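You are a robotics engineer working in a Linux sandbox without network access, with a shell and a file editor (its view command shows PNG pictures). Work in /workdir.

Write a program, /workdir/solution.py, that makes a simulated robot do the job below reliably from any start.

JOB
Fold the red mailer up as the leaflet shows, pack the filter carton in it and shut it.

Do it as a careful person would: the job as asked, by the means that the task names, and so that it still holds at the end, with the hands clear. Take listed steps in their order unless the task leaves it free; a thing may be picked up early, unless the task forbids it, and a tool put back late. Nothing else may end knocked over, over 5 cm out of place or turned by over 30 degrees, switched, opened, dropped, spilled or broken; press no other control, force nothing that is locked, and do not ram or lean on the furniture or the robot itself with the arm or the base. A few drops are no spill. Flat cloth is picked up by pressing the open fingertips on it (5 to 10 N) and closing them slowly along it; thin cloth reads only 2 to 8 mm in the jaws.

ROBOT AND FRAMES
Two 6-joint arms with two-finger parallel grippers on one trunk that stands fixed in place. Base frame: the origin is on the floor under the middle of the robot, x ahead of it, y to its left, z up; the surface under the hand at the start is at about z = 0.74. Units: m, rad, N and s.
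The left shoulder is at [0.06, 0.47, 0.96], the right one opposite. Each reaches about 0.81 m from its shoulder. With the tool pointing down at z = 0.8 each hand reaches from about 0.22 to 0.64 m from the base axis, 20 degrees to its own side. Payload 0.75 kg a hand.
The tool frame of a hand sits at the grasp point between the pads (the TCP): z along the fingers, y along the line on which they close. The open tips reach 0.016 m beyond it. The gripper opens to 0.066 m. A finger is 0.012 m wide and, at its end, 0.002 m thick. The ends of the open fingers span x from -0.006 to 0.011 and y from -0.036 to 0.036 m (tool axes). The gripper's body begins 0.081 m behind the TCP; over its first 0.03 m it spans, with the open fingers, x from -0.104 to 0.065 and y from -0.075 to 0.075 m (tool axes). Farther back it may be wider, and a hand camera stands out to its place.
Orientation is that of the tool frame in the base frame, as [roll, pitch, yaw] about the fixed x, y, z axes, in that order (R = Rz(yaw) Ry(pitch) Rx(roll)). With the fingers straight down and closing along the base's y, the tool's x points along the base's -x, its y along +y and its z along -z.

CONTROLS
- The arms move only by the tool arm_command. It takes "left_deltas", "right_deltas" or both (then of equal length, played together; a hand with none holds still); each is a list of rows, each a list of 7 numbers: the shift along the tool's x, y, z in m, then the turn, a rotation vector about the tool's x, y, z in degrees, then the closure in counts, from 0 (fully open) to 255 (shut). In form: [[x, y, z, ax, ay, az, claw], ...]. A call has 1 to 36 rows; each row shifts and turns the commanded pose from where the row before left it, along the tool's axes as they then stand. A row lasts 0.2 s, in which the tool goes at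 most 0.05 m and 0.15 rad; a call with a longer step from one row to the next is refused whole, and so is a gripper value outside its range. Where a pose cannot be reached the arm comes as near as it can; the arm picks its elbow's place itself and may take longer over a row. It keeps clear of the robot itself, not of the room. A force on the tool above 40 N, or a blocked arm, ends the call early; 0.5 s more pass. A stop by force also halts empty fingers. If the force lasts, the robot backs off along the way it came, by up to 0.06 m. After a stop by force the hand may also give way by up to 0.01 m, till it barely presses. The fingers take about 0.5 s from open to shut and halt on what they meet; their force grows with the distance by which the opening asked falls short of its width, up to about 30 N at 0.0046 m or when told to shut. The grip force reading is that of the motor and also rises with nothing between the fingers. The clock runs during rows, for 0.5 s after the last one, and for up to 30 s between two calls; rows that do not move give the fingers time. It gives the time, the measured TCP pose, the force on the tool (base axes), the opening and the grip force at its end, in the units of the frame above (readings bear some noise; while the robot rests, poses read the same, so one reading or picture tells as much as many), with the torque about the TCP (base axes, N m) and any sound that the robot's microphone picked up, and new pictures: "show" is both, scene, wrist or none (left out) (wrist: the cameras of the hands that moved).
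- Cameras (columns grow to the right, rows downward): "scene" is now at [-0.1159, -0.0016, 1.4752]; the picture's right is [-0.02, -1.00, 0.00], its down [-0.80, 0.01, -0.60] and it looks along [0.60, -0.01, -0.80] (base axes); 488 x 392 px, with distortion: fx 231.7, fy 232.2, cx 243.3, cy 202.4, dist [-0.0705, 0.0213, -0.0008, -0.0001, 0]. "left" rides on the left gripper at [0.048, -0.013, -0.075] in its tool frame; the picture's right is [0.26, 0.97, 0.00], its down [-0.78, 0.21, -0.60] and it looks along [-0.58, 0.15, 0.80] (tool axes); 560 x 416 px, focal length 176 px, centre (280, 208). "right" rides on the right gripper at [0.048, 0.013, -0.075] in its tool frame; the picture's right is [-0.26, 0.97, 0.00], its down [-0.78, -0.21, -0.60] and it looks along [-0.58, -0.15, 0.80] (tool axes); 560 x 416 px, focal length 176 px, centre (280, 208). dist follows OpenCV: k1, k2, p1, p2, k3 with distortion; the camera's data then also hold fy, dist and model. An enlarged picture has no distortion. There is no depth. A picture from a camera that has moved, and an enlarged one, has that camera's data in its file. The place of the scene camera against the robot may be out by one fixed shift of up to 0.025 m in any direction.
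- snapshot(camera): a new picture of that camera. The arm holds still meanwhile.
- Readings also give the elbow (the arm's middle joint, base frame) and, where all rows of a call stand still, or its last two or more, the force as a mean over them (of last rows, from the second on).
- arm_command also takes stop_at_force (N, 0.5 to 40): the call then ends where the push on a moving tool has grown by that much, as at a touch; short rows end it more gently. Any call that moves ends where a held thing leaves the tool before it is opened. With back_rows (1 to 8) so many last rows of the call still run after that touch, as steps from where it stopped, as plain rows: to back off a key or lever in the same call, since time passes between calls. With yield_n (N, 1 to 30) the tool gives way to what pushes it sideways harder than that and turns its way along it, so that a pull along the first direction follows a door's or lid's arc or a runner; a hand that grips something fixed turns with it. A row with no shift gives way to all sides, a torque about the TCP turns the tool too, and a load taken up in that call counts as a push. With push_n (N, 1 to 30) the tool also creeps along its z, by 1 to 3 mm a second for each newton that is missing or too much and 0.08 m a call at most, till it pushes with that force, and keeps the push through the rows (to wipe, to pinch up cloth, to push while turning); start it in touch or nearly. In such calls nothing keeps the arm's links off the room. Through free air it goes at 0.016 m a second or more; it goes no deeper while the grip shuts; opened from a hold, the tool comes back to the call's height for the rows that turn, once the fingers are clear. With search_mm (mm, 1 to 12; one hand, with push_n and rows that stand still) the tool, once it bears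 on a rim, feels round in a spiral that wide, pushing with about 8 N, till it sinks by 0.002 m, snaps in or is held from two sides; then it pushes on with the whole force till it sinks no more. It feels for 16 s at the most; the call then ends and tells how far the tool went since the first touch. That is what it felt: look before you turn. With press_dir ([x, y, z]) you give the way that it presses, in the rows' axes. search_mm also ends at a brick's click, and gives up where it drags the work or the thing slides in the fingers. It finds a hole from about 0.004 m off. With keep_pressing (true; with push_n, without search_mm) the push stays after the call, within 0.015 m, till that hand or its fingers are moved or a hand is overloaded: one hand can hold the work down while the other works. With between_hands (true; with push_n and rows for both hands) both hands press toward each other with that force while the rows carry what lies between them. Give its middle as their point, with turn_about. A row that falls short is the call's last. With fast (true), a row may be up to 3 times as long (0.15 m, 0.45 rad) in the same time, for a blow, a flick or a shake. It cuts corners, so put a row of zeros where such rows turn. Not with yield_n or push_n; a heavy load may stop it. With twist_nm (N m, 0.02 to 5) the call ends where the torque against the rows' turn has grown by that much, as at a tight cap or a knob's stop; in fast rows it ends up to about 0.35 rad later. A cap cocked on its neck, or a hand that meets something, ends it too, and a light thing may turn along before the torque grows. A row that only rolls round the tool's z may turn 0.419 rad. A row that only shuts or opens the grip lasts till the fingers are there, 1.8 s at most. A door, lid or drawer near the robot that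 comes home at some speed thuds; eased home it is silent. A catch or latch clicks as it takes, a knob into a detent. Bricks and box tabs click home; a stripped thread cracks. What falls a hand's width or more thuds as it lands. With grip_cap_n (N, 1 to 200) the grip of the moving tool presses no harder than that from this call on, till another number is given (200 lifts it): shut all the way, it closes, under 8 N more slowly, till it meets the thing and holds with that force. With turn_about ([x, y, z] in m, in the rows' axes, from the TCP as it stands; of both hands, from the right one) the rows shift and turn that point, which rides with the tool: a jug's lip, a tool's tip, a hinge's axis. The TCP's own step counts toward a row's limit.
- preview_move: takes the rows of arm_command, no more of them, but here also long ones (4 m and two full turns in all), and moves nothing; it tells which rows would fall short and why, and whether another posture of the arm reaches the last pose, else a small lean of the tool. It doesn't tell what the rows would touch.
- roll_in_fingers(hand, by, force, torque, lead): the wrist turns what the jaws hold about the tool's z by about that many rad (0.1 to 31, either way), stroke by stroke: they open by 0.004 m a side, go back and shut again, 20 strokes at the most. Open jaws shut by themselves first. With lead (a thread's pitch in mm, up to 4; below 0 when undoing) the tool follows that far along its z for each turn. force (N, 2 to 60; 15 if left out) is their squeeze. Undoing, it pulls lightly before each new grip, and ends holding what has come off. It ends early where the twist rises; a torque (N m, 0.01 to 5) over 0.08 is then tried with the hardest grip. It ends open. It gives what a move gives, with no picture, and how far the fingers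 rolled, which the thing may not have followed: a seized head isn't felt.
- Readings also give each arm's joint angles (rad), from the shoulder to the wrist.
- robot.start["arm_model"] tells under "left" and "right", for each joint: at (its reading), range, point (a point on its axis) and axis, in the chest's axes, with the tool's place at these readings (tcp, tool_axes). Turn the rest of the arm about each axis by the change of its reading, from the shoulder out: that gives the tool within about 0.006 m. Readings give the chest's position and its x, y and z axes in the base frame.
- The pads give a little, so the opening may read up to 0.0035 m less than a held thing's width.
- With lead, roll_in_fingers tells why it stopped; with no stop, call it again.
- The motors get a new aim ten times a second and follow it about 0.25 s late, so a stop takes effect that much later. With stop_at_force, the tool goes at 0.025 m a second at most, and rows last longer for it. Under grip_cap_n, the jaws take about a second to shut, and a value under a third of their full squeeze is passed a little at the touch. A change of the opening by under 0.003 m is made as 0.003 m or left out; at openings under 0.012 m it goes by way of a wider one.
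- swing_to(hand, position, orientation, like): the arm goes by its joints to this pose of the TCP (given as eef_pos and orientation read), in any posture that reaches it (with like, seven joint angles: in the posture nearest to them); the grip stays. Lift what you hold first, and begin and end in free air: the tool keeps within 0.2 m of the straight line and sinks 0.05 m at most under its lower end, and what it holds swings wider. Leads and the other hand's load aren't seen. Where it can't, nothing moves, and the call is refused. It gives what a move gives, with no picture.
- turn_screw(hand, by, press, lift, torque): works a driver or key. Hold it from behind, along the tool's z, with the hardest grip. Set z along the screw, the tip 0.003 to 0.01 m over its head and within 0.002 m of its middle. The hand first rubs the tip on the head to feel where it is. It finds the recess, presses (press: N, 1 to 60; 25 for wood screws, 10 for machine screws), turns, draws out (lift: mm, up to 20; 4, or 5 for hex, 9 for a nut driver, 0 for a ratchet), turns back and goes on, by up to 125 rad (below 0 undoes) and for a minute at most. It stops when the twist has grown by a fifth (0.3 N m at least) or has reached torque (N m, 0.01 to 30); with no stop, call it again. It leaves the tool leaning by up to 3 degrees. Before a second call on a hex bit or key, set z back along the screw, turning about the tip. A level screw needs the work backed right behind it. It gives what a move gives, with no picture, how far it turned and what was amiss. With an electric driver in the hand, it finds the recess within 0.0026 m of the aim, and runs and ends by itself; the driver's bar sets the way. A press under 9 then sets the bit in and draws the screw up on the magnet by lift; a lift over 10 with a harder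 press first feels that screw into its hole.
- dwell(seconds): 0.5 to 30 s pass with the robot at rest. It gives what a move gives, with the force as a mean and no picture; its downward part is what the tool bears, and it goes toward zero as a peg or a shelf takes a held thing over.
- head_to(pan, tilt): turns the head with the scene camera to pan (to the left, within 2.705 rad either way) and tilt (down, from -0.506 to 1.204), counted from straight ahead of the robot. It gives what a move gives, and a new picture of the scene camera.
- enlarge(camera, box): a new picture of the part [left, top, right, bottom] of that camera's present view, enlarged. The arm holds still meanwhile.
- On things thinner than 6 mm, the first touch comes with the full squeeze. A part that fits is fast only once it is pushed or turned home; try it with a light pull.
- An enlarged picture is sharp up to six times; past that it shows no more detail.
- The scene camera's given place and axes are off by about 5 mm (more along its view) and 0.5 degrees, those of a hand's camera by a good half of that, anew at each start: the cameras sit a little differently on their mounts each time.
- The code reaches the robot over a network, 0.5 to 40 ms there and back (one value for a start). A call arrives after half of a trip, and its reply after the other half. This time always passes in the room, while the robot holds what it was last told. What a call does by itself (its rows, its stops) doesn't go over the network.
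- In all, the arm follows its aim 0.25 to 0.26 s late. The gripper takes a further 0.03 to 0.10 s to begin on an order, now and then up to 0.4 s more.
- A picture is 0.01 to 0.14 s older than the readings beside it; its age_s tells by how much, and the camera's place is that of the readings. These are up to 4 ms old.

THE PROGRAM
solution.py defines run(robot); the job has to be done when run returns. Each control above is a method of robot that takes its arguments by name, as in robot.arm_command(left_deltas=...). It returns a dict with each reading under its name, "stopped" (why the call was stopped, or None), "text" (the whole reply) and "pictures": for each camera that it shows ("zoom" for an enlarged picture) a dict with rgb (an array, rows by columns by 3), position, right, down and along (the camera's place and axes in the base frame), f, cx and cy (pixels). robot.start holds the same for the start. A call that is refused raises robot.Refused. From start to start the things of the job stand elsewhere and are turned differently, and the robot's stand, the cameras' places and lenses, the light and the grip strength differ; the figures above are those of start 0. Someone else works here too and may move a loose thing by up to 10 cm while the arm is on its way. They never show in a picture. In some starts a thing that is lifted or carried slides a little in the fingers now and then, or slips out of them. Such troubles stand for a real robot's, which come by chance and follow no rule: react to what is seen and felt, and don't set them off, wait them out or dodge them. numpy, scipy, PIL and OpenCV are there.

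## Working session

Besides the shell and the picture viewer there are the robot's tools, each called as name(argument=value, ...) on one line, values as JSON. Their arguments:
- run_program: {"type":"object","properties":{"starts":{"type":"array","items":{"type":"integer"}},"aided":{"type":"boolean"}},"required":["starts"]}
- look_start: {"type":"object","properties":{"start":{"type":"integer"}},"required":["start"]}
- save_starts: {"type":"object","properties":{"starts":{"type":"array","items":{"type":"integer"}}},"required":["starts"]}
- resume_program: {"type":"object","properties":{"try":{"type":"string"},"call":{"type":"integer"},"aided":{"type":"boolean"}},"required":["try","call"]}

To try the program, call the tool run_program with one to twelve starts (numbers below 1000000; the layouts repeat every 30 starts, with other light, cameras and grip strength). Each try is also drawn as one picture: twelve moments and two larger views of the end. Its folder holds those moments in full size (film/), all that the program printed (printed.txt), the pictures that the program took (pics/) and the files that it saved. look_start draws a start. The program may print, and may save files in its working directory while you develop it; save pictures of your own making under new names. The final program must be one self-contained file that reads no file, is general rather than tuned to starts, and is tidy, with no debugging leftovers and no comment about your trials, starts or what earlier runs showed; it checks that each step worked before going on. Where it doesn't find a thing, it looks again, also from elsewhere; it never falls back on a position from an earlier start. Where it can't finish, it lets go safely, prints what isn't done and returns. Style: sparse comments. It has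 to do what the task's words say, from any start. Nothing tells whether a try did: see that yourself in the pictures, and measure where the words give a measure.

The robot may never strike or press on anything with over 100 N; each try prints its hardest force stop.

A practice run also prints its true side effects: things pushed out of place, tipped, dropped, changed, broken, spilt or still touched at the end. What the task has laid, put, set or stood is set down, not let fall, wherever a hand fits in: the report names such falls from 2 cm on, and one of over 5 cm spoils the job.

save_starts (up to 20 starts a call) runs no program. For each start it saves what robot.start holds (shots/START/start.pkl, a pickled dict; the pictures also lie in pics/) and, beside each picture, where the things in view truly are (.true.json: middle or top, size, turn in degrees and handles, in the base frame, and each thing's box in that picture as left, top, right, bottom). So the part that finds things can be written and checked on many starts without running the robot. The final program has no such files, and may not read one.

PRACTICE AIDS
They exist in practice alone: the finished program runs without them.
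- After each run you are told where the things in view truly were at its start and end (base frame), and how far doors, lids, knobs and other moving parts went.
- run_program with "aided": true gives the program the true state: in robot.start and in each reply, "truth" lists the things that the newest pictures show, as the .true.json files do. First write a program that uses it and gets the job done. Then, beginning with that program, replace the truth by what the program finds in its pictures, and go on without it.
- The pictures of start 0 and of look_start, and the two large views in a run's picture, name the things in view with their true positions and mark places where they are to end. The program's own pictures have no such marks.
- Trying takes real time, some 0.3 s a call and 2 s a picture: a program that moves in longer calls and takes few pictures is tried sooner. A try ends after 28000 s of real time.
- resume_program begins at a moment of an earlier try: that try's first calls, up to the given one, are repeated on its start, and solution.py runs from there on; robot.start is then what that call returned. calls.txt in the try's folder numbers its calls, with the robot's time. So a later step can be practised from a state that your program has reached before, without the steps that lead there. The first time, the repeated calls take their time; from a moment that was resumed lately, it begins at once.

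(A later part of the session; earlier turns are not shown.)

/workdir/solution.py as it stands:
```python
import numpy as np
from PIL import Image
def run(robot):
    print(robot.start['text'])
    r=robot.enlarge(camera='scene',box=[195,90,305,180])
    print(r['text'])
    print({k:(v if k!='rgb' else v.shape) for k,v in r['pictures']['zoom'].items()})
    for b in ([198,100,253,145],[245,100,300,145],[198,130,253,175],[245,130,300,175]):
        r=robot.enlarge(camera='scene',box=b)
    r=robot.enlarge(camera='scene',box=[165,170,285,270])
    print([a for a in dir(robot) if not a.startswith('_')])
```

View /workdir/runs/003_start10/film.png

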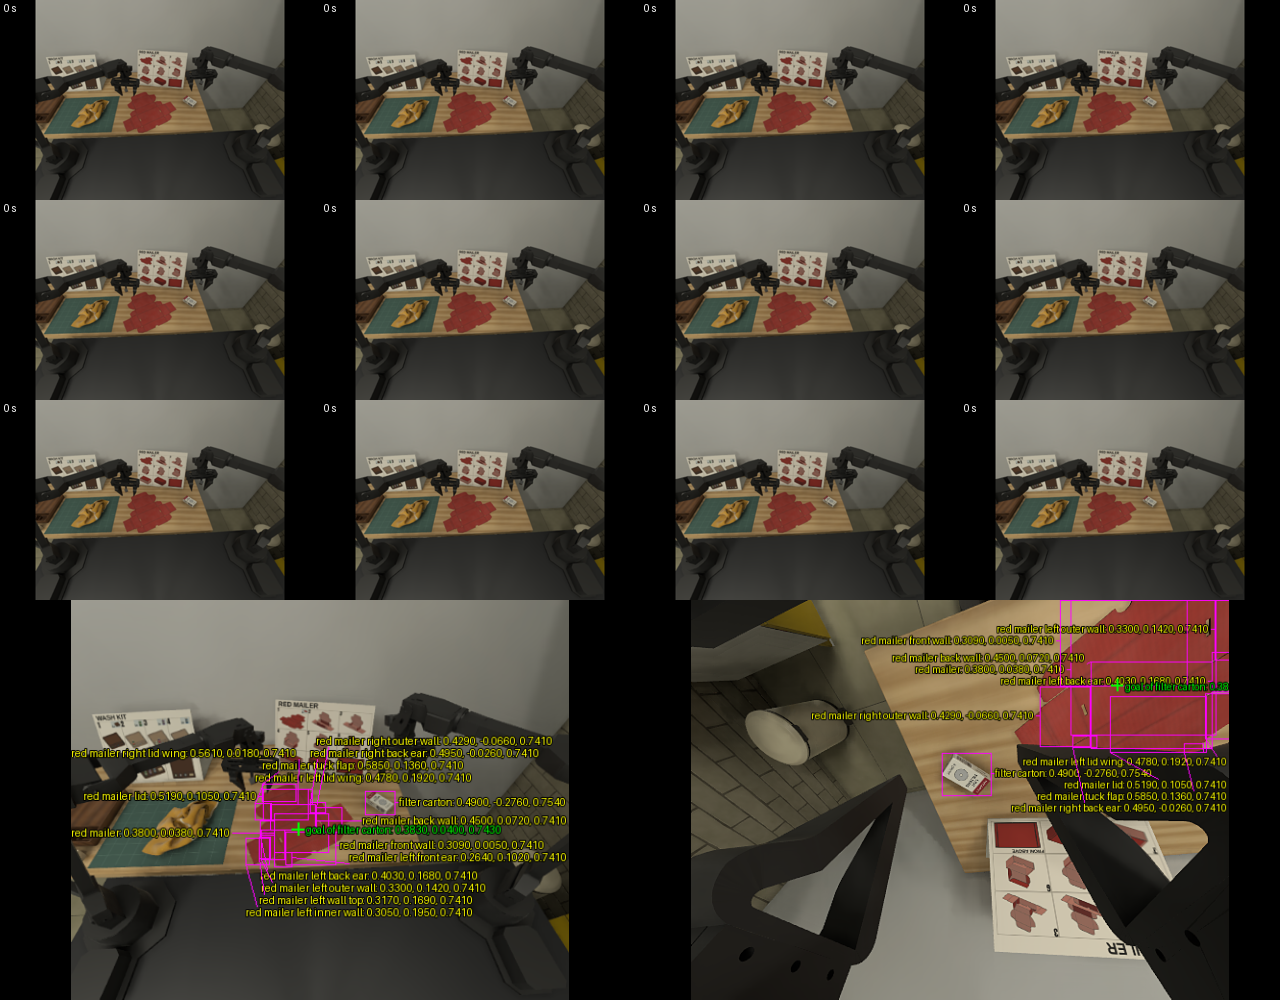

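```bash
cd /workdir; pip list 2>/dev/null | head -30; which gcc g++ cc; mkdir -p dev; cat > dev/base0.py <<'E'
import numpy as np, pickle, time
from scipy.spatial.transform import Rotation as Rot
np.set_printoptions(precision=4, suppress=True, linewidth=200)
DOWN=np.array([[-1.,0,0],[0,1,0],[0,0,-1]])
def Rz(d): return Rot.from_euler('z',d,degrees=True).as_matrix()
def Ry(d): return Rot.from_euler('y',d,degrees=True).as_matrix()
def Rx(d): return Rot.from_euler('x',d,degrees=True).as_matrix()
class B:
    def __init__(s,robot):
        s.r=robot; s.last=robot.start; s.log=[]
        s.cmd={h:s.meas(h) for h in('left','right')}; s.claw={'left':0,'right':0}
    def meas(s,h):
        return np.array(s.last[h+'_eef_pos']),Rot.from_euler('xyz',s.last[h+'_orientation']).as_matrix()
    def rows(s,h,p,R,n,claw):
        p0,R0=s.cmd[h]; rv=Rot.from_matrix(R0.T@R).as_rotvec(); out=[]
        Rc=R0
        for i in range(n):
            out.append([*(Rc.T@(p-p0)/n),*np.degrees(rv/n),claw]); Rc=Rc@Rot.from_rotvec(rv/n).as_matrix()
        s.cmd[h]=(p,R); s.claw[h]=claw
        return [[float(v) for v in r] for r in out]
    def go(s,step=0.03,pad=0,kw={},**t):
        n=1;T={}
        for h,v in t.items():
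            p=np.array(v[0],float) if v[0] is not None else s.cmd[h][0]; R=v[1] if len(v)>1 and v[1] is not None else s.cmd[h][1]; c=v[2] if len(v)>2 else s.claw[h]
            T[h]=(p,R,c)
            n=max(n,int(np.ceil(np.linalg.norm(p-s.cmd[h][0])/step)),int(np.ceil(Rot.from_matrix(s.cmd[h][1].T@R).magnitude()/0.14)))
        rows={h+'_deltas':s.rows(h,p,R,n,c)+[[0,0,0,0,0,0,c]]*pad for h,(p,R,c) in T.items()}
        for i in range(0,n+pad,36):
            s.last=s.r.arm_command(**{k:v[i:i+36] for k,v in rows.items()},**kw)
            if s.last['stopped']: print('STOP',s.last['stopped']); break
        s.log.append(({k:v for k,v in s.last.items() if k!='pictures'},dict(s.cmd)))
        return s.last
    def show(s,h,tag=''):
        p,R=s.meas(h); pc,Rc=s.cmd[h]
        print(tag,h,'t=%.1f'%s.last['time_s'],'p',p,'err',np.round((p-pc)*1000,1),'rot',np.round(np.degrees(Rot.from_matrix(R@Rc.T).as_rotvec()),1),'F',s.last[h+'_force'],'w',s.last[h+'_width'])
E
cat dev/base0.py - > solution.py <<'E'
def run(robot):
    b=B(robot); t0=time.time()
    for i in range(3):
        b.go(left=(None,),right=(None,)); b.show('left','zero'); b.show('right')
    print(b.last['text']); print(b.last.keys())
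    b.go(left=([0.33,0.30,0.95],DOWN),right=([0.30,-0.02,0.90],DOWN)); b.show('left');b.show('right')
    b.go(right=(None,),pad=3);b.show('right')
    r=robot.snapshot(camera='right')
    for bx in ([100,0,380,208],[280,0,560,208],[140,104,420,312]):
        robot.enlarge(camera='right',box=bx)
    for d in ([0.002,0,0],[0.002,0,0],[0.002,0,0],[0.004,0,0],[-0.002,0,0],[-0.002,0,0],[-0.002,0,0],[-0.004,0,0],[0,0.002,0],[0,0.002,0],[0,0.002,0],[0,0.004,0],[0,-0.005,0],[0,-0.005,0],[0,0,-0.005],[0,0,-0.005],[0,0,0.005],[0,0,0.005]):
        b.go(right=(b.cmd['right'][0]+d,)); b.show('right',str(d))
    def zoom(h,sz=45):
        c=robot.start['pictures']['scene']; p=b.meas(h)[0]+b.meas(h)[1][:,2]*-0.04-c['position']
        u=c['cx']+c['f']*(p@c['right'])/(p@c['along']); v=c['cy']+c['f']*(p@c['down'])/(p@c['along'])
        robot.enlarge(camera='scene',box=[int(u-sz*1.245),int(v-sz),int(u+sz*1.245),int(v+sz)])
    c=robot.start['pictures']['scene']
    P=np.array([0.25,-0.1,1.05])
    R=Ry(37)@DOWN
    b.go(right=(P,R,0)); b.show('right'); zoom('right')
    b.go(right=(P,R,255),pad=4); b.show('right'); zoom('right')
    robot.snapshot(camera='right')
    b.go(right=(P,R@Rz(90),255),pad=4); b.show('right'); zoom('right')
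    b.go(right=(P,Rx(70)@DOWN@Rz(90),255),pad=4); b.show('right'); zoom('right')
    print(time.time()-t0)
E
```

```text
which: no gcc in (/usr/local/sbin:/usr/local/bin:/usr/sbin:/usr/bin:/sbin:/bin)
which: no g++ in (/usr/local/sbin:/usr/local/bin:/usr/sbin:/usr/bin:/sbin:/bin)
which: no cc in (/usr/local/sbin:/usr/local/bin:/usr/sbin:/usr/bin:/sbin:/bin)
```

run_program(starts=[11], aided=true)

```text
start 11: the program ran to its end; ended at 30 s after 36 calls; force stops 0; side effects: none; picture: runs/004_start11/film.png
truly, at the start (base frame, m): red mailer middle [0.344, -0.007, 0.741], turned -95.0 degrees; filter carton middle [0.462, -0.269, 0.754], turned 82.0 degrees; red mailer inside top [0.348, -0.007, 0.743], turned -95.0 degrees; red mailer left outer wall middle [0.354, 0.108, 0.741], turned to -0.0 degrees (shut 90.0, open 0.0); red mailer left wall top middle [0.356, 0.138, 0.741], turned to -0.0 degrees (shut 90.0, open 0.0); red mailer left front ear middle [0.277, 0.107, 0.741], turned to -0.0 degrees (shut 90.0, open 0.0); red mailer left inner wall middle [0.359, 0.167, 0.741], turned to -0.0 degrees (shut 90.0, open 0.0); red mailer left back ear middle [0.429, 0.094, 0.741], turned to 0.0 degrees (shut 90.0, open 0.0); red mailer front wall middle [0.266, 0.0, 0.741], turned to 0.0 degrees (shut 90.0, open 0.0); red mailer back wall middle [0.422, -0.013, 0.741], turned to -0.0 degrees (shut 90.0, open 0.0); red mailer right inner wall middle [0.329, -0.18, 0.741], turned to -0.0 degrees (shut 90.0, open 0.0); red mailer left lid wing middle [0.507, 0.076, 0.741], turned to 0.0 degrees (shut 90.0, open 0.0); red mailer right wall top middle [0.331, -0.151, 0.741], turned to -0.0 degrees (shut 90.0, open 0.0); red mailer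 lid middle [0.498, -0.02, 0.741], turned to -0.0 degrees (shut 90.0, open 0.0); red mailer right back ear middle [0.411, -0.12, 0.741], turned to 0.0 degrees (shut 90.0, open 0.0); red mailer right outer wall middle [0.334, -0.121, 0.741], turned to -0.0 degrees (shut 90.0, open 0.0)
truly, at the end (base frame, m): red mailer middle [0.344, -0.007, 0.741], turned -95.0 degrees; filter carton middle [0.462, -0.269, 0.754], turned 82.0 degrees; red mailer inside top [0.348, -0.007, 0.743], turned -95.0 degrees; red mailer left inner wall middle [0.359, 0.167, 0.741], turned to -0.0 degrees (shut 90.0, open 0.0); hair towel middle [0.326, 0.476, 0.763], its own corners [[0.306, 0.467, 0.745], [0.432, 0.379, 0.748], [0.417, 0.56, 0.745], [0.215, 0.612, 0.745]], 33% lying open; red mailer left wall top middle [0.356, 0.138, 0.741], turned to -0.0 degrees (shut 90.0, open 0.0); red mailer left outer wall middle [0.354, 0.108, 0.741], turned to -0.0 degrees (shut 90.0, open 0.0); red mailer left front ear middle [0.277, 0.107, 0.741], turned to -0.0 degrees (shut 90.0, open 0.0); red mailer left back ear middle [0.429, 0.094, 0.741], turned to 0.0 degrees (shut 90.0, open 0.0); red mailer right front ear middle [0.258, -0.107, 0.741], turned to -0.0 degrees (shut 90.0, open 0.0); red mailer right outer wall middle [0.334, -0.121, 0.741], turned to -0.0 degrees (shut 90.0, open 0.0); red mailer right wall top middle [0.331, -0.151, 0.741], turned to -0.0 degrees (shut 90.0, open 0.0); red mailer front wall middle [0.266, 0.0, 0.741], turned to 0.0 degrees (shut 90.0, open 0.0); red mailer right inner wall middle [0.329, -0.18, 0.741], turned to -0.0 degrees (shut 90.0, open 0.0); red mailer right back ear middle [0.411, -0.12, 0.741], turned to 0.0 degrees (shut 90.0, open 0.0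); red mailer left lid wing middle [0.507, 0.076, 0.741], turned to 0.0 degrees (shut 90.0, open 0.0)
truly, parts that move: red mailer left outer wall turns from 90 (shut) to 0 (open) degrees: -0 at the start, -0 to -0 on the way, -0 at the end; red mailer left wall top turns from 90 (shut) to 0 (open) degrees: -0 at the start, -0 to -0 on the way, -0 at the end; red mailer left front ear turns from 90 (shut) to 0 (open) degrees: -0 at the start, -0 to -0 on the way, -0 at the end; red mailer left inner wall turns from 90 (shut) to 0 (open) degrees: -0 at the start, -0 to -0 on the way, -0 at the end; red mailer left back ear turns from 90 (shut) to 0 (open) degrees: 0 at the start, 0 to 0 on the way, 0 at the end; red mailer front wall turns from 90 (shut) to 0 (open) degrees: 0 at the start, 0 to 0 on the way, 0 at the end; red mailer back wall turns from 90 (shut) to 0 (open) degrees: -0 at the start, -0 to -0 on the way, -0 at the end; red mailer right inner wall turns from 90 (shut) to 0 (open) degrees: -0 at the start, -0 to -0 on the way, -0 at the end
2] w 0.0661
[0.002, 0, 0] right t=8.7 p [ 0.3054 -0.0192  0.9003] err [-0.6  0.8  0.3] rot [-0.1 -0.5 -0.2] F [-3.5, -7.6, -0.8] w 0.0661
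[0.004, 0, 0] right t=9.4 p [ 0.3091 -0.0197  0.9004] err [-0.9  0.3  0.4] rot [-0.2 -0.5 -0.2] F [-4.3, -6.3, -0.8] w 0.0661
[-0.002, 0, 0] right t=10.1 p [ 0.3092 -0.0196  0.9004] err [1.2 0.4 0.4] rot [-0.2 -0.5 -0.2] F [-1.0, -1.9, 0.9] w 0.0661
[-0.002, 0, 0] right t=10.8 p [ 0.309  -0.0196  0.9003] err [3.  0.4 0.3] rot [-0.2 -0.5 -0.2] F [-0.5, -0.4, 0.9] w 0.0661
[-0.002, 0, 0] right t=11.5 p [ 0.3067 -0.0195  0.8987] err [ 2.7  0.5 -1.3] rot [-0.4 -0.4 -0.2] F [1.5, 3.0, 0.6] w 0.0661
[-0.004, 0, 0] right t=12.2 p [ 0.3026 -0.0208  0.8939] err [ 2.6 -0.8 -6.1] rot [-0.9 -0.1 -0.2] F [2.7, 4.1, 0.6] w 0.0661
[0, 0.002, 0] right t=13.0 p [ 0.3023 -0.0207  0.8937] err [ 2.3 -2.7 -6.3] rot [-0.9 -0.1 -0.1] F [-0.1, -1.0, -0.3] w 0.0661
[0, 0.002, 0] right t=13.7 p [ 0.3016 -0.0184  0.8963] err [ 1.6 -2.4 -3.7] rot [-0.6 -0.3 -0.1] F [-3.3, -4.8, -1.3] w 0.0661
[0, 0.002, 0] right t=14.4 p [ 0.302  -0.0163  0.8991] err [ 2.  -2.3 -0.9] rot [-0.3 -0.4 -0.1] F [-3.3, -6.2, 0.0] w 0.0661
[0, 0.004, 0] right t=15.1 p [ 0.3009 -0.0117  0.9001] err [ 0.9 -1.7  0.1] rot [-0.1 -0.5 -0.1] F [-3.1, -6.8, -1.1] w 0.0661
[0, -0.005, 0] right t=15.8 p [ 0.2999 -0.014   0.8969] err [-0.1  1.  -3.1] rot [-0.5 -0.3 -0.1] F [0.7, 3.6, 1.8] w 0.0661
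[0, -0.005, 0] right t=16.6 p [ 0.2992 -0.0202  0.8885] err [ -0.8  -0.2 -11.5] rot [-1.5  0.2 -0.2] F [3.7, 6.0, 0.6] w 0.0661
[0, 0, -0.005] right t=17.3 p [ 0.3002 -0.0196  0.8869] err [ 0.2  0.4 -8.1] rot [-1.2  0.  -0.2] F [3.3, 5.1, 1.2] w 0.0661
[0, 0, -0.005] right t=18.0 p [ 0.2995 -0.0209  0.8818] err [-0.5 -0.9 -8.2] rot [-1.1  0.  -0.2] F [2.1, 5.8, 1.3] w 0.0661
[0, 0, 0.005] right t=18.7 p [ 0.2992 -0.0216  0.8819] err [ -0.8  -1.6 -13.1] rot [-1.4  0.1 -0.2] F [-1.4, -3.3, -2.8] w 0.0661
[0, 0, 0.005] right t=19.4 p [ 0.2991 -0.0223  0.8841] err [ -0.9  -2.3 -15.9] rot [-1.7  0.3 -0.2] F [-1.2, -1.4, -2.4] w 0.0661
 right t=21.2 p [ 0.2517 -0.0983  1.0331] err [  1.7   1.7 -16.9] rot [-1.9  0.3  0. ] F [-0.6, 0.5, -2.8] w 0.0661
 right t=23.1 p [ 0.2512 -0.0994  1.0369] err [  1.2   0.6 -13.1] rot [-1.9  0.6  0.3] F [-0.1, -0.4, -2.8] w 0.0
 right t=26.9 p [ 0.2517 -0.0984  1.0397] err [  1.7   1.6 -10.3] rot [-1.5  0.5  0.2] F [1.8, 2.5, 0.0] w 0.0
 right t=30.2 p [ 0.2509 -0.0972  1.0437] err [ 0.9  2.8 -6.3] rot [-1.   0.1  0.3] F [2.9, 2.8, -0.6] w 0.0
38.23731780052185
```

```bash
cd /workdir; head -42 runs/004_start11/printed.txt | cut -c1-260; cat > dev/mont.py <<'E'
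import sys
from PIL import Image
def mont(fs,cols,out='/workdir/pics/m.png',scale=1.0):
    ims=[Image.open(f).convert('RGB') if isinstance(f,str) else f for f in fs]
    ims=[i.resize((int(i.width*scale),int(i.height*scale)),Image.LANCZOS) for i in ims] if scale!=1 else ims
    w=max(i.width for i in ims);h=max(i.height for i in ims)
    W=Image.new('RGB',(w*cols,h*((len(ims)+cols-1)//cols)))
    for k,i in enumerate(ims): W.paste(i,(w*(k%cols),h*(k//cols)))
    W.save(out)
if __name__=='__main__':
    mont(sys.argv[3:],int(sys.argv[1]),scale=float(sys.argv[2]))
E
ls runs/004_start11/pics/*.png; python3 dev/mont.py 3 1 $(ls runs/004_start11/pics/*.png | tail -n +4)
```

```text
zero left t=0.8 p [0.3381 0.106  1.0181] err [-0.2  0.2  0. ] rot [ 0.1 -0.  -0. ] F [-1.0, 1.3, -1.5] w 0.0661
 right t=0.8 p [ 0.4126 -0.3428  0.9975] err [ 0.2 -0.4  0. ] rot [-0.1 -0.   0. ] F [-0.4, -0.5, -0.7] w 0.0661
zero left t=1.5 p [0.3382 0.106  1.0182] err [-0.1  0.2  0.1] rot [ 0.1 -0.  -0. ] F [-1.9, 1.7, -1.3] w 0.0661
 right t=1.5 p [ 0.4126 -0.3427  0.9976] err [ 0.2 -0.3  0.1] rot [-0.1 -0.   0. ] F [-0.6, -0.7, -1.6] w 0.0661
zero left t=2.2 p [0.3382 0.1059 1.0183] err [-0.1  0.1  0.2] rot [ 0.1 -0.  -0. ] F [-1.0, 1.6, -1.1] w 0.0661
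 right t=2.2 p [ 0.4126 -0.3427  0.9976] err [ 0.2 -0.3  0.1] rot [-0.1 -0.   0. ] F [-0.2, -0.4, -0.8] w 0.0661
time_s: 2.2
left_eef_pos: [0.3382, 0.1059, 1.0183]
left_orientation: [3.129, -0.007, 3.141]
left_force: [-1.0, 1.6, -1.1]
left_mean force: [-1.5, 1.54, -0.91]
left_wrist_torque: [-0.13, -0.03, 0.0]
left_width: 0.0661
left_gripper_force: 0.2
left_joint angles: [0.918, 0.36, 0.0, 1.218, 0.0, 1.58, 0.918]
left_elbow: [0.1579, 0.3419, 1.2199]
right_eef_pos: [0.4126, -0.3427, 0.9976]
right_orientation: [-3.138, -0.007, -3.14]
right_force: [-0.2, -0.4, -0.8]
right_mean force: [-0.78, -0.69, -0.17]
right_wrist_torque: [0.03, -0.02, -0.02]
right_width: 0.0661
right_gripper_force: 0.0
right_joint angles: [0.347, 0.075, 0.0, 1.688, -0.002, 1.388, 0.346]
right_elbow: [0.1368, -0.4421, 1.2551]
left joints allow a turn about the tool's z of: [3.84, -2.094]
right joints allow a turn about the tool's z of: [2.618, -3.316]
chest position: [0.0001, -0.0001, 0.9599]
chest axes: [[1.0, 0.0, 0.0], [0.0, 1.0, 0.0], [0.0, 0.0, 1.0]]
head pan, tilt: [-0.363, 0.927]
dict_keys(['stopped', 'text', 'time_s', 'left_eef_pos', 'left_orientation', 'left_force', 'left_mean force', 'left_wrist_torque', 'left_width', 'left_gripper_force', 'left_joint angles', 'left_elbow', 'right_eef_pos', 'right_orientation', 'right_force', 'right
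 left t=5.1 p [0.3303 0.298  0.9486] err [ 0.3 -2.  -1.4] rot [ 0.   0.9 -0.2] F [4.3, -2.6, 0.4] w 0.0661
 right t=5.1 p [ 0.3014 -0.0221  0.899 ] err [ 1.4 -2.1 -1. ] rot [-0.3 -0.3 -0.1] F [-3.7, -6.8, -0.1] w 0.0661
 right t=6.4 p [ 0.3015 -0.0209  0.8992] err [ 1.5 -0.9 -0.8] rot [-0.3 -0.4 -0.1] F [-3.5, -5.2, -0.7] w 0.0661
[0.002, 0, 0] right t=7.2 p [ 0.3017 -0.0207  0.8994] err [-0.3 -0.7 -0.6] rot [-0.2 -0.4 -0.1] F [-3.1, -5.5, -0.7] w 0.0661
[0.002, 0, 0] right t=7.9 p [ 0.3029 -0.0191  0.9002] err [-1.1  0.9  0.2] rot [-0.1 -0.5 -0.1] F [-3.7, -6.7, -1.2] w 0.0661
[0.002, 0, 0] right t=8.7 p [ 0.3054 -0.0192  0.9003] err [-0.6  0.8  0.3] rot [-0.1 -0.5 -0.2] F [-3.5, -7.6, -0.8] w 0.0661
[0.004, 0, 0] right t=9.4 p [ 0.3091 -0.0197  0.9004] err [-0.9  0.3  0.4] rot [-0.2 -0.5 -0.2] F [-4.3, -6.3, -0.8] w 0.0661
[-0.002, 0, 0] right t=10.1 p [ 0.3092 -0.0196  0.9004] err [1.2 0.4 0.4] rot [-0.2 -0.5 -0.2] F [-1.0, -1.9, 0.9] w 0.0661
[-0.002, 0, 0] right t=10.8 p [ 0.309  -0.0196  0.9003] err [3.  0.4 0.3] rot [-0.2 -0.5 -0.2] F [-0.5, -0.4, 0.9] w 0.0661
[-0.002, 0, 0] right t=11.5 p [ 0.3067 -0.0195  0.8987] err [ 2.7  0.5 -1.3] rot [-0.4 -0.4 -0.2] F [1.5, 3.0, 0.6] w 0.0661
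[-0.004, 0, 0] right t=12.2 p [ 0.3026 -0.0208  0.8939] err [ 2.6 -0.8 -6.1] rot [-0.9 -0.1 -0.2] F [2.7, 4.1, 0.6] w 0.0661
runs/004_start11/pics/000_left.png
runs/004_start11/pics/000_right.png
runs/004_start11/pics/000_scene.png
runs/004_start11/pics/007_right.png
runs/004_start11/pics/008_zoom.png
runs/004_start11/pics/009_zoom.png
runs/004_start11/pics/010_zoom.png
runs/004_start11/pics/033_zoom.png
runs/004_start11/pics/035_zoom.png
runs/004_start11/pics/036_right.png
runs/004_start11/pics/039_zoom.png
runs/004_start11/pics/041_zoom.png
```

View /workdir/pics/m.png

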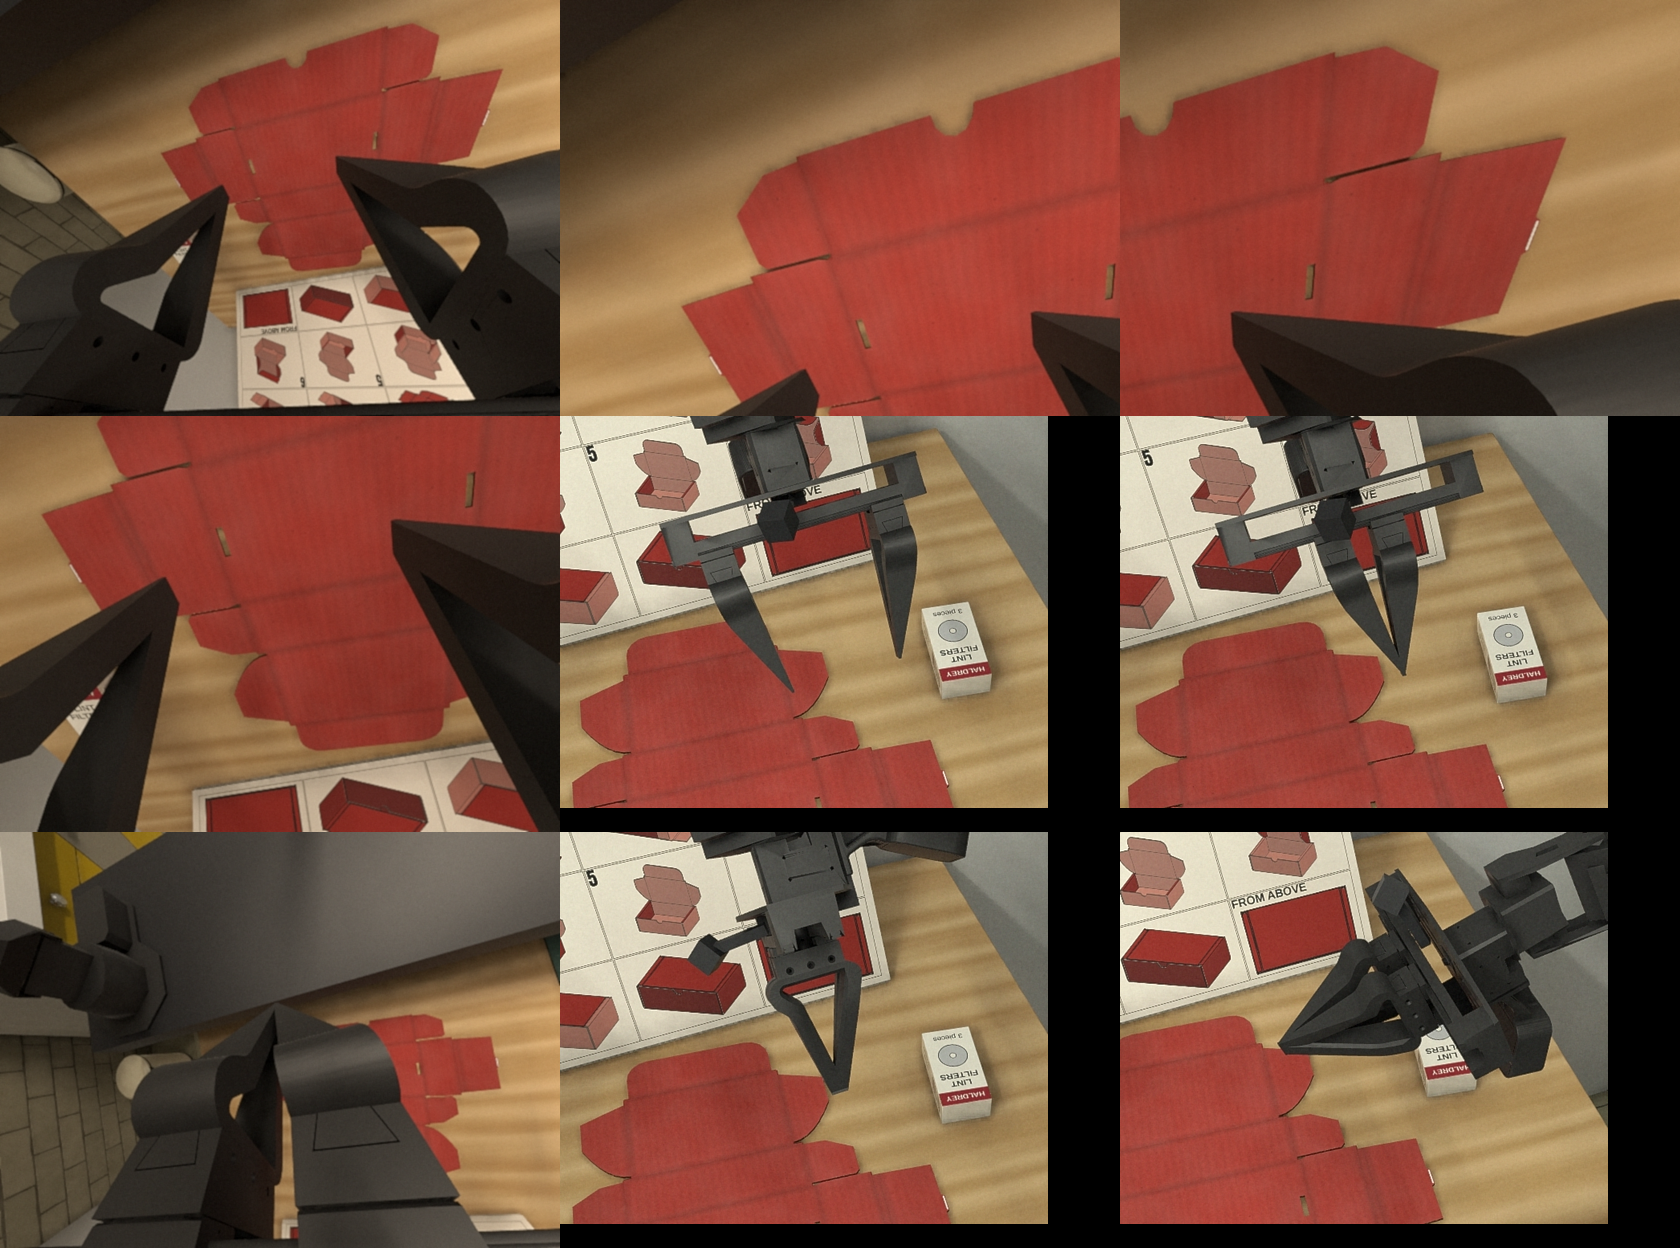

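```bash
cd /workdir; cat >> dev/base0.py <<'E'
    def truth(s,tag='',names=None):
        T={t['name']:t for t in s.last.get('truth',[])} if not isinstance(s.last.get('truth'),dict) else {t['name']:t for t in s.last['truth']['things']}
        m=T.get('red mailer')
        print('   T',tag,(m['centre'],m['yaw'],m['tilt']) if m else None,{n[11:]:t['now'] for n,t in T.items() if 'now' in t and abs(t['now'])>0.5})
        return T
    def zoom(s,P,sz=45):
        c=s.scene; p=np.array(P)-c['position']
        u=c['cx']+c['f']*(p@c['right'])/(p@c['along']); v=c['cy']+c['f']*(p@c['down'])/(p@c['along'])
        return s.r.enlarge(camera='scene',box=[int(u-sz*1.245),int(v-sz),int(u+sz*1.245),int(v+sz)])
def frame(z,y):
    z=np.array(z,float);z/=np.linalg.norm(z);y=np.array(y,float);y-=z*(y@z);y/=np.linalg.norm(y)
    return np.column_stack([np.cross(y,z),y,z])
E
cat dev/base0.py - > solution.py <<'E'
def run(robot):
    b=B(robot)
    r=robot.head_to(pan=0,tilt=1.0); b.scene=r['pictures']['scene']; b.last=r
    print(type(r['truth']))
    T=b.truth(); m=T['red mailer']; Rb=Rz(m['yaw']); c=np.array(m['centre']); c[2]=0.74
    W=lambda x,y,z: c+Rb@np.array([x,y,z])/1000
    def tip(P,R,y=0): return P-R@np.array([0,y,0.016])
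    Rr=Rb@frame([-0.5,0,-0.87],[-1,0,0])
    Rl=Rb@frame([0.7,0,-0.7],[-1,0,0])
    b.go(right=(tip(W(30,0,120),Rr),Rr,255),left=(tip(W(-220,25,120),Rl,0.033),Rl,0))
    for z in (40,20,10,0,-10,-20):
        b.go(right=(tip(W(30,0,z),Rr),),left=(tip(W(-220,25,z),Rl,0.033),)); b.show('right',z); b.show('left',z)
    b.last=dict(b.last,**b.zoom(W(-120,0,40),70)); b.truth()
    robot.snapshot(camera='left')
    for x in range(-215,-180,5):
        b.go(left=(tip(W(x,25,-20),Rl,0.033),)); b.show('left',x); b.truth()
    b.last=dict(b.last,**b.zoom(W(-120,0,40),70)); b.truth()
    robot.snapshot(camera='left')
    for z in (-10,0,10,20,30):
        b.go(left=(tip(W(-185+max(z,0)*0.3,25,z),Rl,0.033),)); b.show('left',z); b.truth()
    b.last=dict(b.last,**b.zoom(W(-120,0,40),70)); b.truth()
    robot.snapshot(camera='left')
    pickle.dump(b.log,open('log.pkl','wb'))
E
```

```text
(no output)
```

run_program(starts=[11], aided=true)

```text
start 11: the program ran to its end; ended at 18 s after 26 calls; force stops 1, the hardest at 48 N; side effects: parcel is still touched; picture: runs/005_start11/film.png
truly, at the start (base frame, m): red mailer middle [0.344, -0.007, 0.741], turned -95.0 degrees; filter carton middle [0.462, -0.269, 0.754], turned 82.0 degrees; red mailer inside top [0.348, -0.007, 0.743], turned -95.0 degrees; red mailer left outer wall middle [0.354, 0.108, 0.741], turned to -0.0 degrees (shut 90.0, open 0.0); red mailer left wall top middle [0.356, 0.138, 0.741], turned to -0.0 degrees (shut 90.0, open 0.0); red mailer left front ear middle [0.277, 0.107, 0.741], turned to -0.0 degrees (shut 90.0, open 0.0); red mailer left inner wall middle [0.359, 0.167, 0.741], turned to -0.0 degrees (shut 90.0, open 0.0); red mailer left back ear middle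 [0.429, 0.094, 0.741], turned to 0.0 degrees (shut 90.0, open 0.0); red mailer front wall middle [0.266, 0.0, 0.741], turned to 0.0 degrees (shut 90.0, open 0.0); red mailer back wall middle [0.422, -0.013, 0.741], turned to -0.0 degrees (shut 90.0, open 0.0); red mailer right inner wall middle [0.329, -0.18, 0.741], turned to -0.0 degrees (shut 90.0, open 0.0); red mailer left lid wing middle [0.507, 0.076, 0.741], turned to 0.0 degrees (shut 90.0, open 0.0); red mailer right wall top middle [0.331, -0.151, 0.741], turned to -0.0 degrees (shut 90.0, open 0.0); red mailer lid middle [0.498, -0.02, 0.741], turned to -0.0 degrees (shut 90.0, open 0.0); red mailer right back ear middle [0.411, -0.12, 0.741], turned to 0.0 degrees (shut 90.0, open 0.0); red mailer right outer wall middle [0.334, -0.121, 0.741], turned to -0.0 degrees (shut 90.0, open 0.0)
truly, at the end (base frame, m): red mailer middle [0.346, -0.016, 0.741], turned -94.0 degrees; filter carton middle [0.462, -0.269, 0.754], turned 82.0 degrees; red mailer inside top [0.35, -0.016, 0.743], turned -94.0 degrees; red mailer left inner wall middle [0.359, 0.157, 0.742], turned to 0.3 degrees (shut 90.0, open 0.0); red mailer back wall middle [0.424, -0.022, 0.742], turned to 0.0 degrees (shut 90.0, open 0.0); red mailer left wall top middle [0.357, 0.129, 0.742], turned to 0.1 degrees (shut 90.0, open 0.0); red mailer front wall middle [0.269, -0.01, 0.742], turned to 0.1 degrees (shut 90.0, open 0.0); red mailer right outer wall middle [0.338, -0.131, 0.742], turned to 0.0 degrees (shut 90.0, open 0.0); red mailer left outer wall middle [0.355, 0.099, 0.741], turned to -0.0 degrees (shut 90.0, open 0.0); red mailer right back ear middle [0.415, -0.129, 0.742], turned to 0.0 degrees (shut 90.0, open 0.0);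 red mailer left back ear middle [0.431, 0.085, 0.742], turned to 0.2 degrees (shut 90.0, open 0.0); red mailer right front ear middle [0.262, -0.117, 0.742], turned to 0.0 degrees (shut 90.0, open 0.0); red mailer right wall top middle [0.336, -0.16, 0.742], turned to -0.0 degrees (shut 90.0, open 0.0); red mailer left front ear middle [0.278, 0.097, 0.742], turned to 0.1 degrees (shut 90.0, open 0.0); red mailer right inner wall middle [0.334, -0.189, 0.742], turned to -0.0 degrees (shut 90.0, open 0.0); red mailer lid middle [0.501, -0.027, 0.742], turned to 0.0 degrees (shut 90.0, open 0.0)
truly, parts that move: red mailer left outer wall turns from 90 (shut) to 0 (open) degrees: -0 at the start, -0 to 8.1 on the way, -0 at the end; red mailer left wall top turns from 90 (shut) to 0 (open) degrees: -0 at the start, -0 to 6.4 on the way, 0.1 at the end; red mailer left front ear turns from 90 (shut) to 0 (open) degrees: -0 at the start, -0 to 0.1 on the way, 0.1 at the end; red mailer left inner wall turns from 90 (shut) to 0 (open) degrees: -0 at the start, -0 to 5.8 on the way, 0.3 at the end; red mailer left back ear turns from 90 (shut) to 0 (open) degrees: 0 at the start, 0 to 0.2 on the way, 0.2 at the end; red mailer front wall turns from 90 (shut) to 0 (open) degrees: 0 at the start, 0 to 0.1 on the way, 0.1 at the end; red mailer back wall turns from 90 (shut) to 0 (open) degrees: -0 at the start, -0 to -0 on the way, 0 at the end; red mailer right inner wall turns from 90 (shut) to 0 (open) degrees: -0 at the start, -0 to -0 on the way, -0 at the end
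N (the readings are from after the stop); the commanded pose is now the measured one
-20 right t=9.1 p [ 0.3451 -0.0392  0.7571] err [ 4.4  5.6 23.2] rot [ 1.1 -1.3 -0. ] F [0.8, 2.2, 3.0] w 0.0
-20 left t=9.1 p [0.3886 0.1955 0.7813] err [ 1.6 -2.5 26.7] rot [-1.7  0.8  1. ] F [-2.6, 1.5, 8.1] w 0.0651
   T  ([0.347, -0.001, 0.741], -95.0, 0) {}
-215 left t=9.8 p [0.3887 0.1952 0.7814] err [ 2.1  2.2 26.8] rot [-1.4  0.8  1.3] F [-3.1, 8.2, 9.2] w 0.0655
   T  ([0.347, -0.001, 0.741], -95.0, 0) {}
-210 left t=10.6 p [0.3868 0.1878 0.7821] err [ 0.6 -0.2 27.5] rot [-1.2  0.5  0.8] F [-2.2, 1.5, 1.6] w 0.0661
   T  ([0.347, -0.001, 0.741], -95.0, 0) {}
-205 left t=11.3 p [0.3861 0.183  0.7828] err [ 0.4 -0.1 28.2] rot [-1.3  0.2  0.5] F [-2.5, 2.1, 2.0] w 0.0661
   T  ([0.347, -0.001, 0.741], -95.0, 0) {}
-200 left t=12.0 p [0.3876 0.18   0.7836] err [ 2.3  1.9 29. ] rot [-1.2  0.1  0.8] F [-3.3, 3.6, 1.7] w 0.0661
   T  ([0.347, -0.002, 0.741], -95.0, 0) {}
-195 left t=12.7 p [0.3894 0.1781 0.7834] err [ 4.5  5.  28.8] rot [-1.1 -0.1  1.1] F [-3.3, 8.1, 2.9] w 0.0661
   T  ([0.347, -0.003, 0.741], -96.0, 0) {}
-190 left t=13.4 p [0.3907 0.1747 0.7833] err [ 6.3  6.6 28.7] rot [-0.9 -0.2  1.3] F [-1.6, 8.8, 2.3] w 0.0661
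   T  ([0.348, -0.007, 0.741], -96.0, 0) {}
-185 left t=14.2 p [0.3902 0.1703 0.7831] err [ 6.2  7.2 28.5] rot [-0.9 -0.2  1.3] F [-2.9, 9.4, 1.8] w 0.0661
   T  ([0.348, -0.011, 0.741], -96.0, 0) {}
   T  ([0.348, -0.011, 0.742], -96.0, 0) {}
-10 left t=14.9 p [0.387 0.168 0.783] err [ 3.   4.9 18.4] rot [-0.5  0.7  1.4] F [0.7, 3.6, -0.5] w 0.0661
   T  ([0.347, -0.014, 0.741], -95.0, 0) {}
0 left t=15.6 p [0.3856 0.1668 0.7904] err [ 1.6  3.7 15.8] rot [-0.4  1.1  1.2] F [1.5, 0.3, -4.2] w 0.0661
   T  ([0.347, -0.015, 0.741], -95.0, 0) {'left inner wall': 1.3, 'left wall top': 1.5, 'left outer wall': 2.6}
10 left t=16.4 p [0.3853 0.1652 0.8001] err [ 1.6  5.  15.5] rot [-0.3  1.2  1.2] F [0.9, 0.9, -3.8] w 0.0661
   T  ([0.347, -0.015, 0.741], -95.0, 0) {'left inner wall': 3.5, 'left wall top': 3.9, 'left outer wall': 5.5}
20 left t=17.1 p [0.3841 0.1621 0.8094] err [ 0.6  4.9 14.8] rot [-0.3  1.2  1.3] F [0.4, 1.8, -3.2] w 0.0661
   T  ([0.347, -0.016, 0.741], -94.0, 0) {'left inner wall': 5.8, 'left wall top': 6.4, 'left outer wall': 8.1}
30 left t=17.8 p [0.3823 0.1572 0.8195] err [-0.9  3.  14.9] rot [-0.4  1.5  1.1] F [-0.4, 0.6, -3.0] w 0.0661
   T  ([0.346, -0.016, 0.741], -94.0, 0) {}
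   T  ([0.346, -0.016, 0.741], -94.0, 0) {}
```

```bash
cd /workdir; head -16 runs/005_start11/printed.txt | cut -c1-260; ls runs/005_start11/pics/*.png; python3 dev/mont.py 3 1 $(ls runs/005_start11/pics/*.png | tail -n +5)
```

```text
<class 'list'>
   T  ([0.344, -0.007, 0.741], -95.0, 0) {}
40 right t=5.3 p [ 0.3436 -0.0425  0.8003] err [2.9 2.3 6.4] rot [-0.1 -0.8  0.3] F [1.0, 0.8, 2.2] w 0.0
40 left t=5.3 p [0.3902 0.1943 0.8233] err [ 3.2 -3.7  8.7] rot [-0.8 -0.6 -0.1] F [0.6, -0.5, 1.0] w 0.0661
20 right t=6.1 p [ 0.3434 -0.0429  0.78  ] err [2.7 1.9 6.1] rot [-0.1 -0.7  0.2] F [1.1, 0.7, 1.9] w 0.0
20 left t=6.1 p [0.3893 0.1942 0.8015] err [ 2.3 -3.8  6.9] rot [-0.7 -0.5 -0.1] F [0.3, 0.6, 1.8] w 0.0661
10 right t=6.8 p [ 0.3431 -0.0432  0.769 ] err [2.4 1.6 5.1] rot [-0.1 -0.7  0.2] F [0.4, 1.0, 2.0] w 0.0
10 left t=6.8 p [0.3884 0.1948 0.7901] err [ 1.4 -3.2  5.5] rot [-0.7 -0.3 -0.1] F [-1.1, 0.1, 2.5] w 0.0661
0 right t=7.5 p [ 0.3425 -0.0435  0.7589] err [1.8 1.3 5. ] rot [-0.1 -0.7  0.3] F [1.1, 0.0, 1.3] w 0.0
0 left t=7.5 p [0.3873 0.1952 0.7814] err [ 0.3 -2.8  6.8] rot [-0.7 -0.2 -0.1] F [-3.6, 3.7, 5.4] w 0.0658
-10 right t=8.2 p [ 0.3434 -0.0418  0.7569] err [ 2.7  3.  13. ] rot [ 0.5 -0.9  0.2] F [-4.8, -8.5, 16.6] w 0.0
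-10 left t=8.2 p [0.3883 0.1956 0.7809] err [ 1.3 -2.4 16.3] rot [-1.1  0.1  0.6] F [-13.1, 14.5, 26.7] w 0.0648
STOP stopped in row 1 (left hand): the force on the tool passed its limit at 48 N (the readings are from after the stop); the commanded pose is now the measured one
-20 right t=9.1 p [ 0.3451 -0.0392  0.7571] err [ 4.4  5.6 23.2] rot [ 1.1 -1.3 -0. ] F [0.8, 2.2, 3.0] w 0.0
-20 left t=9.1 p [0.3886 0.1955 0.7813] err [ 1.6 -2.5 26.7] rot [-1.7  0.8  1. ] F [-2.6, 1.5, 8.1] w 0.0651
   T  ([0.347, -0.001, 0.741], -95.0, 0) {}
runs/005_start11/pics/000_left.png
runs/005_start11/pics/000_right.png
runs/005_start11/pics/000_scene.png
runs/005_start11/pics/001_scene.png
runs/005_start11/pics/010_zoom.png
runs/005_start11/pics/011_left.png
runs/005_start11/pics/020_zoom.png
runs/005_start11/pics/021_left.png
runs/005_start11/pics/028_zoom.png
runs/005_start11/pics/029_left.png
```

View /workdir/pics/m.png

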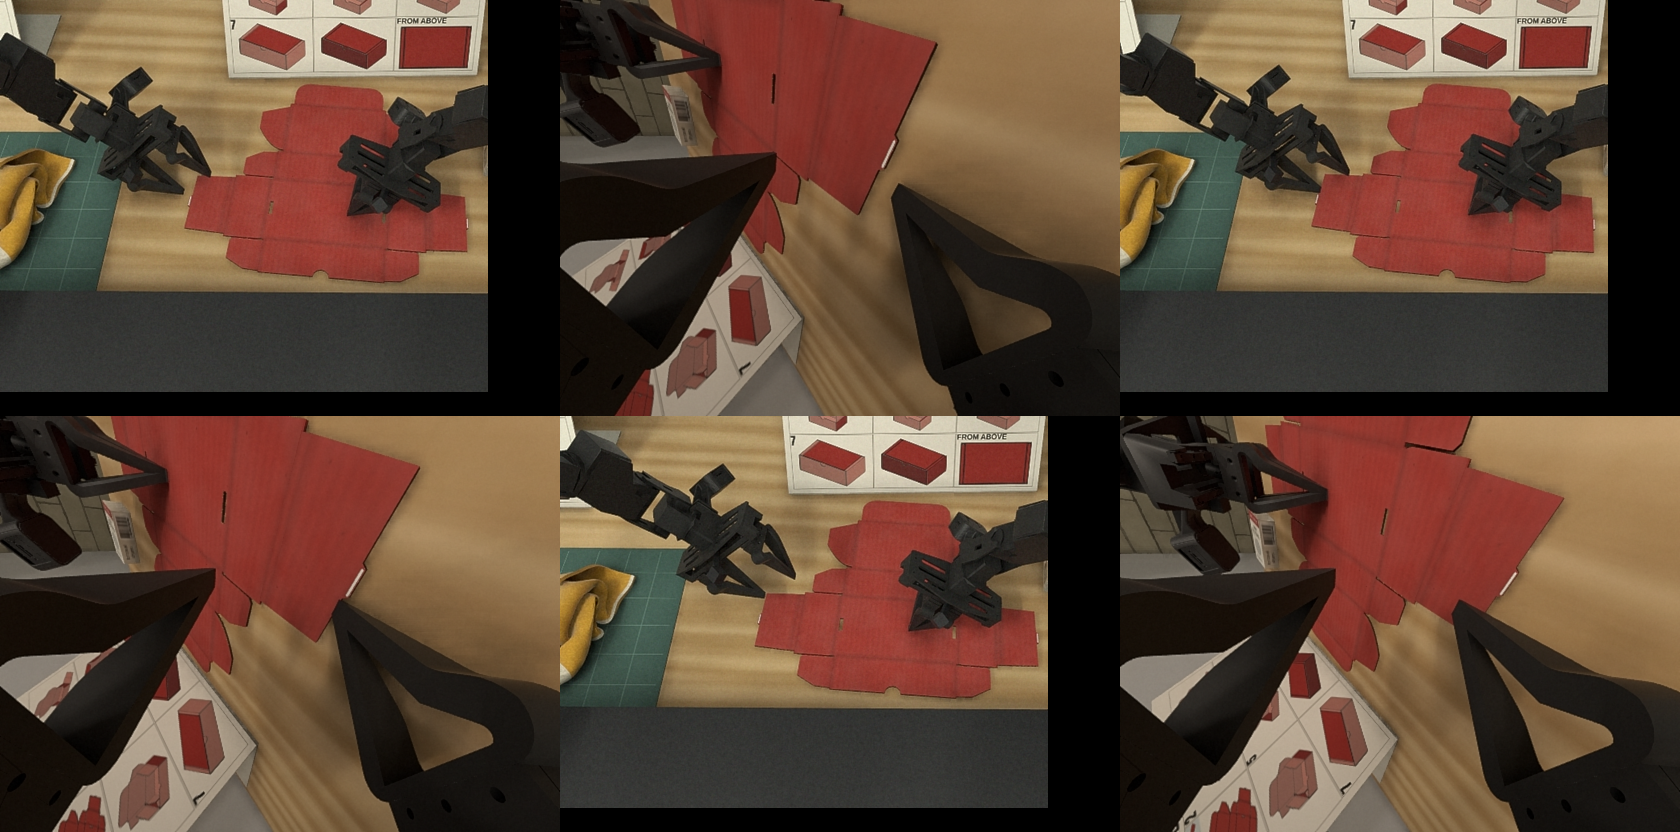

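```bash
cd /workdir; cat dev/base0.py - > solution.py <<'E'
def run(robot):
    b=B(robot)
    r=robot.head_to(pan=0,tilt=1.0); b.scene=r['pictures']['scene']; b.last=r
    T=b.truth(); m=T['red mailer']; Rb=Rz(m['yaw']); c=np.array(m['centre']); c[2]=0.74
    W=lambda x,y,z: c+Rb@np.array([x,y,z])/1000
    park={'left':([0.30,0.33,0.98],DOWN),'right':([0.30,-0.33,0.98],DOWN)}
    b.go(**park)
    data=[]
    for P in ((-110,-20),(110,-20),(-70,160),(70,160),(0,-20)):
        r=b.zoom(W(*P,0),33); data.append(('scene',r['pictures']['zoom'],b.log[-1]))
    r=b.zoom(W(0,40,0),70); data.append(('scene',r['pictures']['zoom'],b.log[-1]))
    rng=np.random.default_rng(1)
    for h,sg in(('left',1),('right',-1)):
        for i in range(22):
            for k in range(50):
                tilt=rng.uniform(-15,50); pitch=rng.uniform(-25,25); spin=rng.uniform(-120,120)+sg*-60
                R=Rx(-sg*tilt)@Ry(pitch)@Rz(spin)@DOWN
                P=np.array([rng.uniform(0.28,0.46),sg*rng.uniform(-0.06,0.18),rng.uniform(0.83,0.92)])
                cam=P+R@np.array([0.048,0,-0.075]); d=R@np.array([-0.3,0,0.95]); hit=cam+d*(0.74-cam[2])/d[2]
                if np.linalg.norm(hit-W(0,30,0))<0.09: break
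            b.go(step=0.04,pad=1,kw=dict(show='wrist'),**{h:(P,R,0)}); b.show(h)
            if 'pictures' in b.last and h in b.last['pictures']: data.append((h,b.last['pictures'][h],b.log[-1]))
        b.go(**{h:park[h]})
    pickle.dump((robot.start['arm_model'],m,data,b.log),open('log.pkl','wb'))
E
```

```text
(no output)
```

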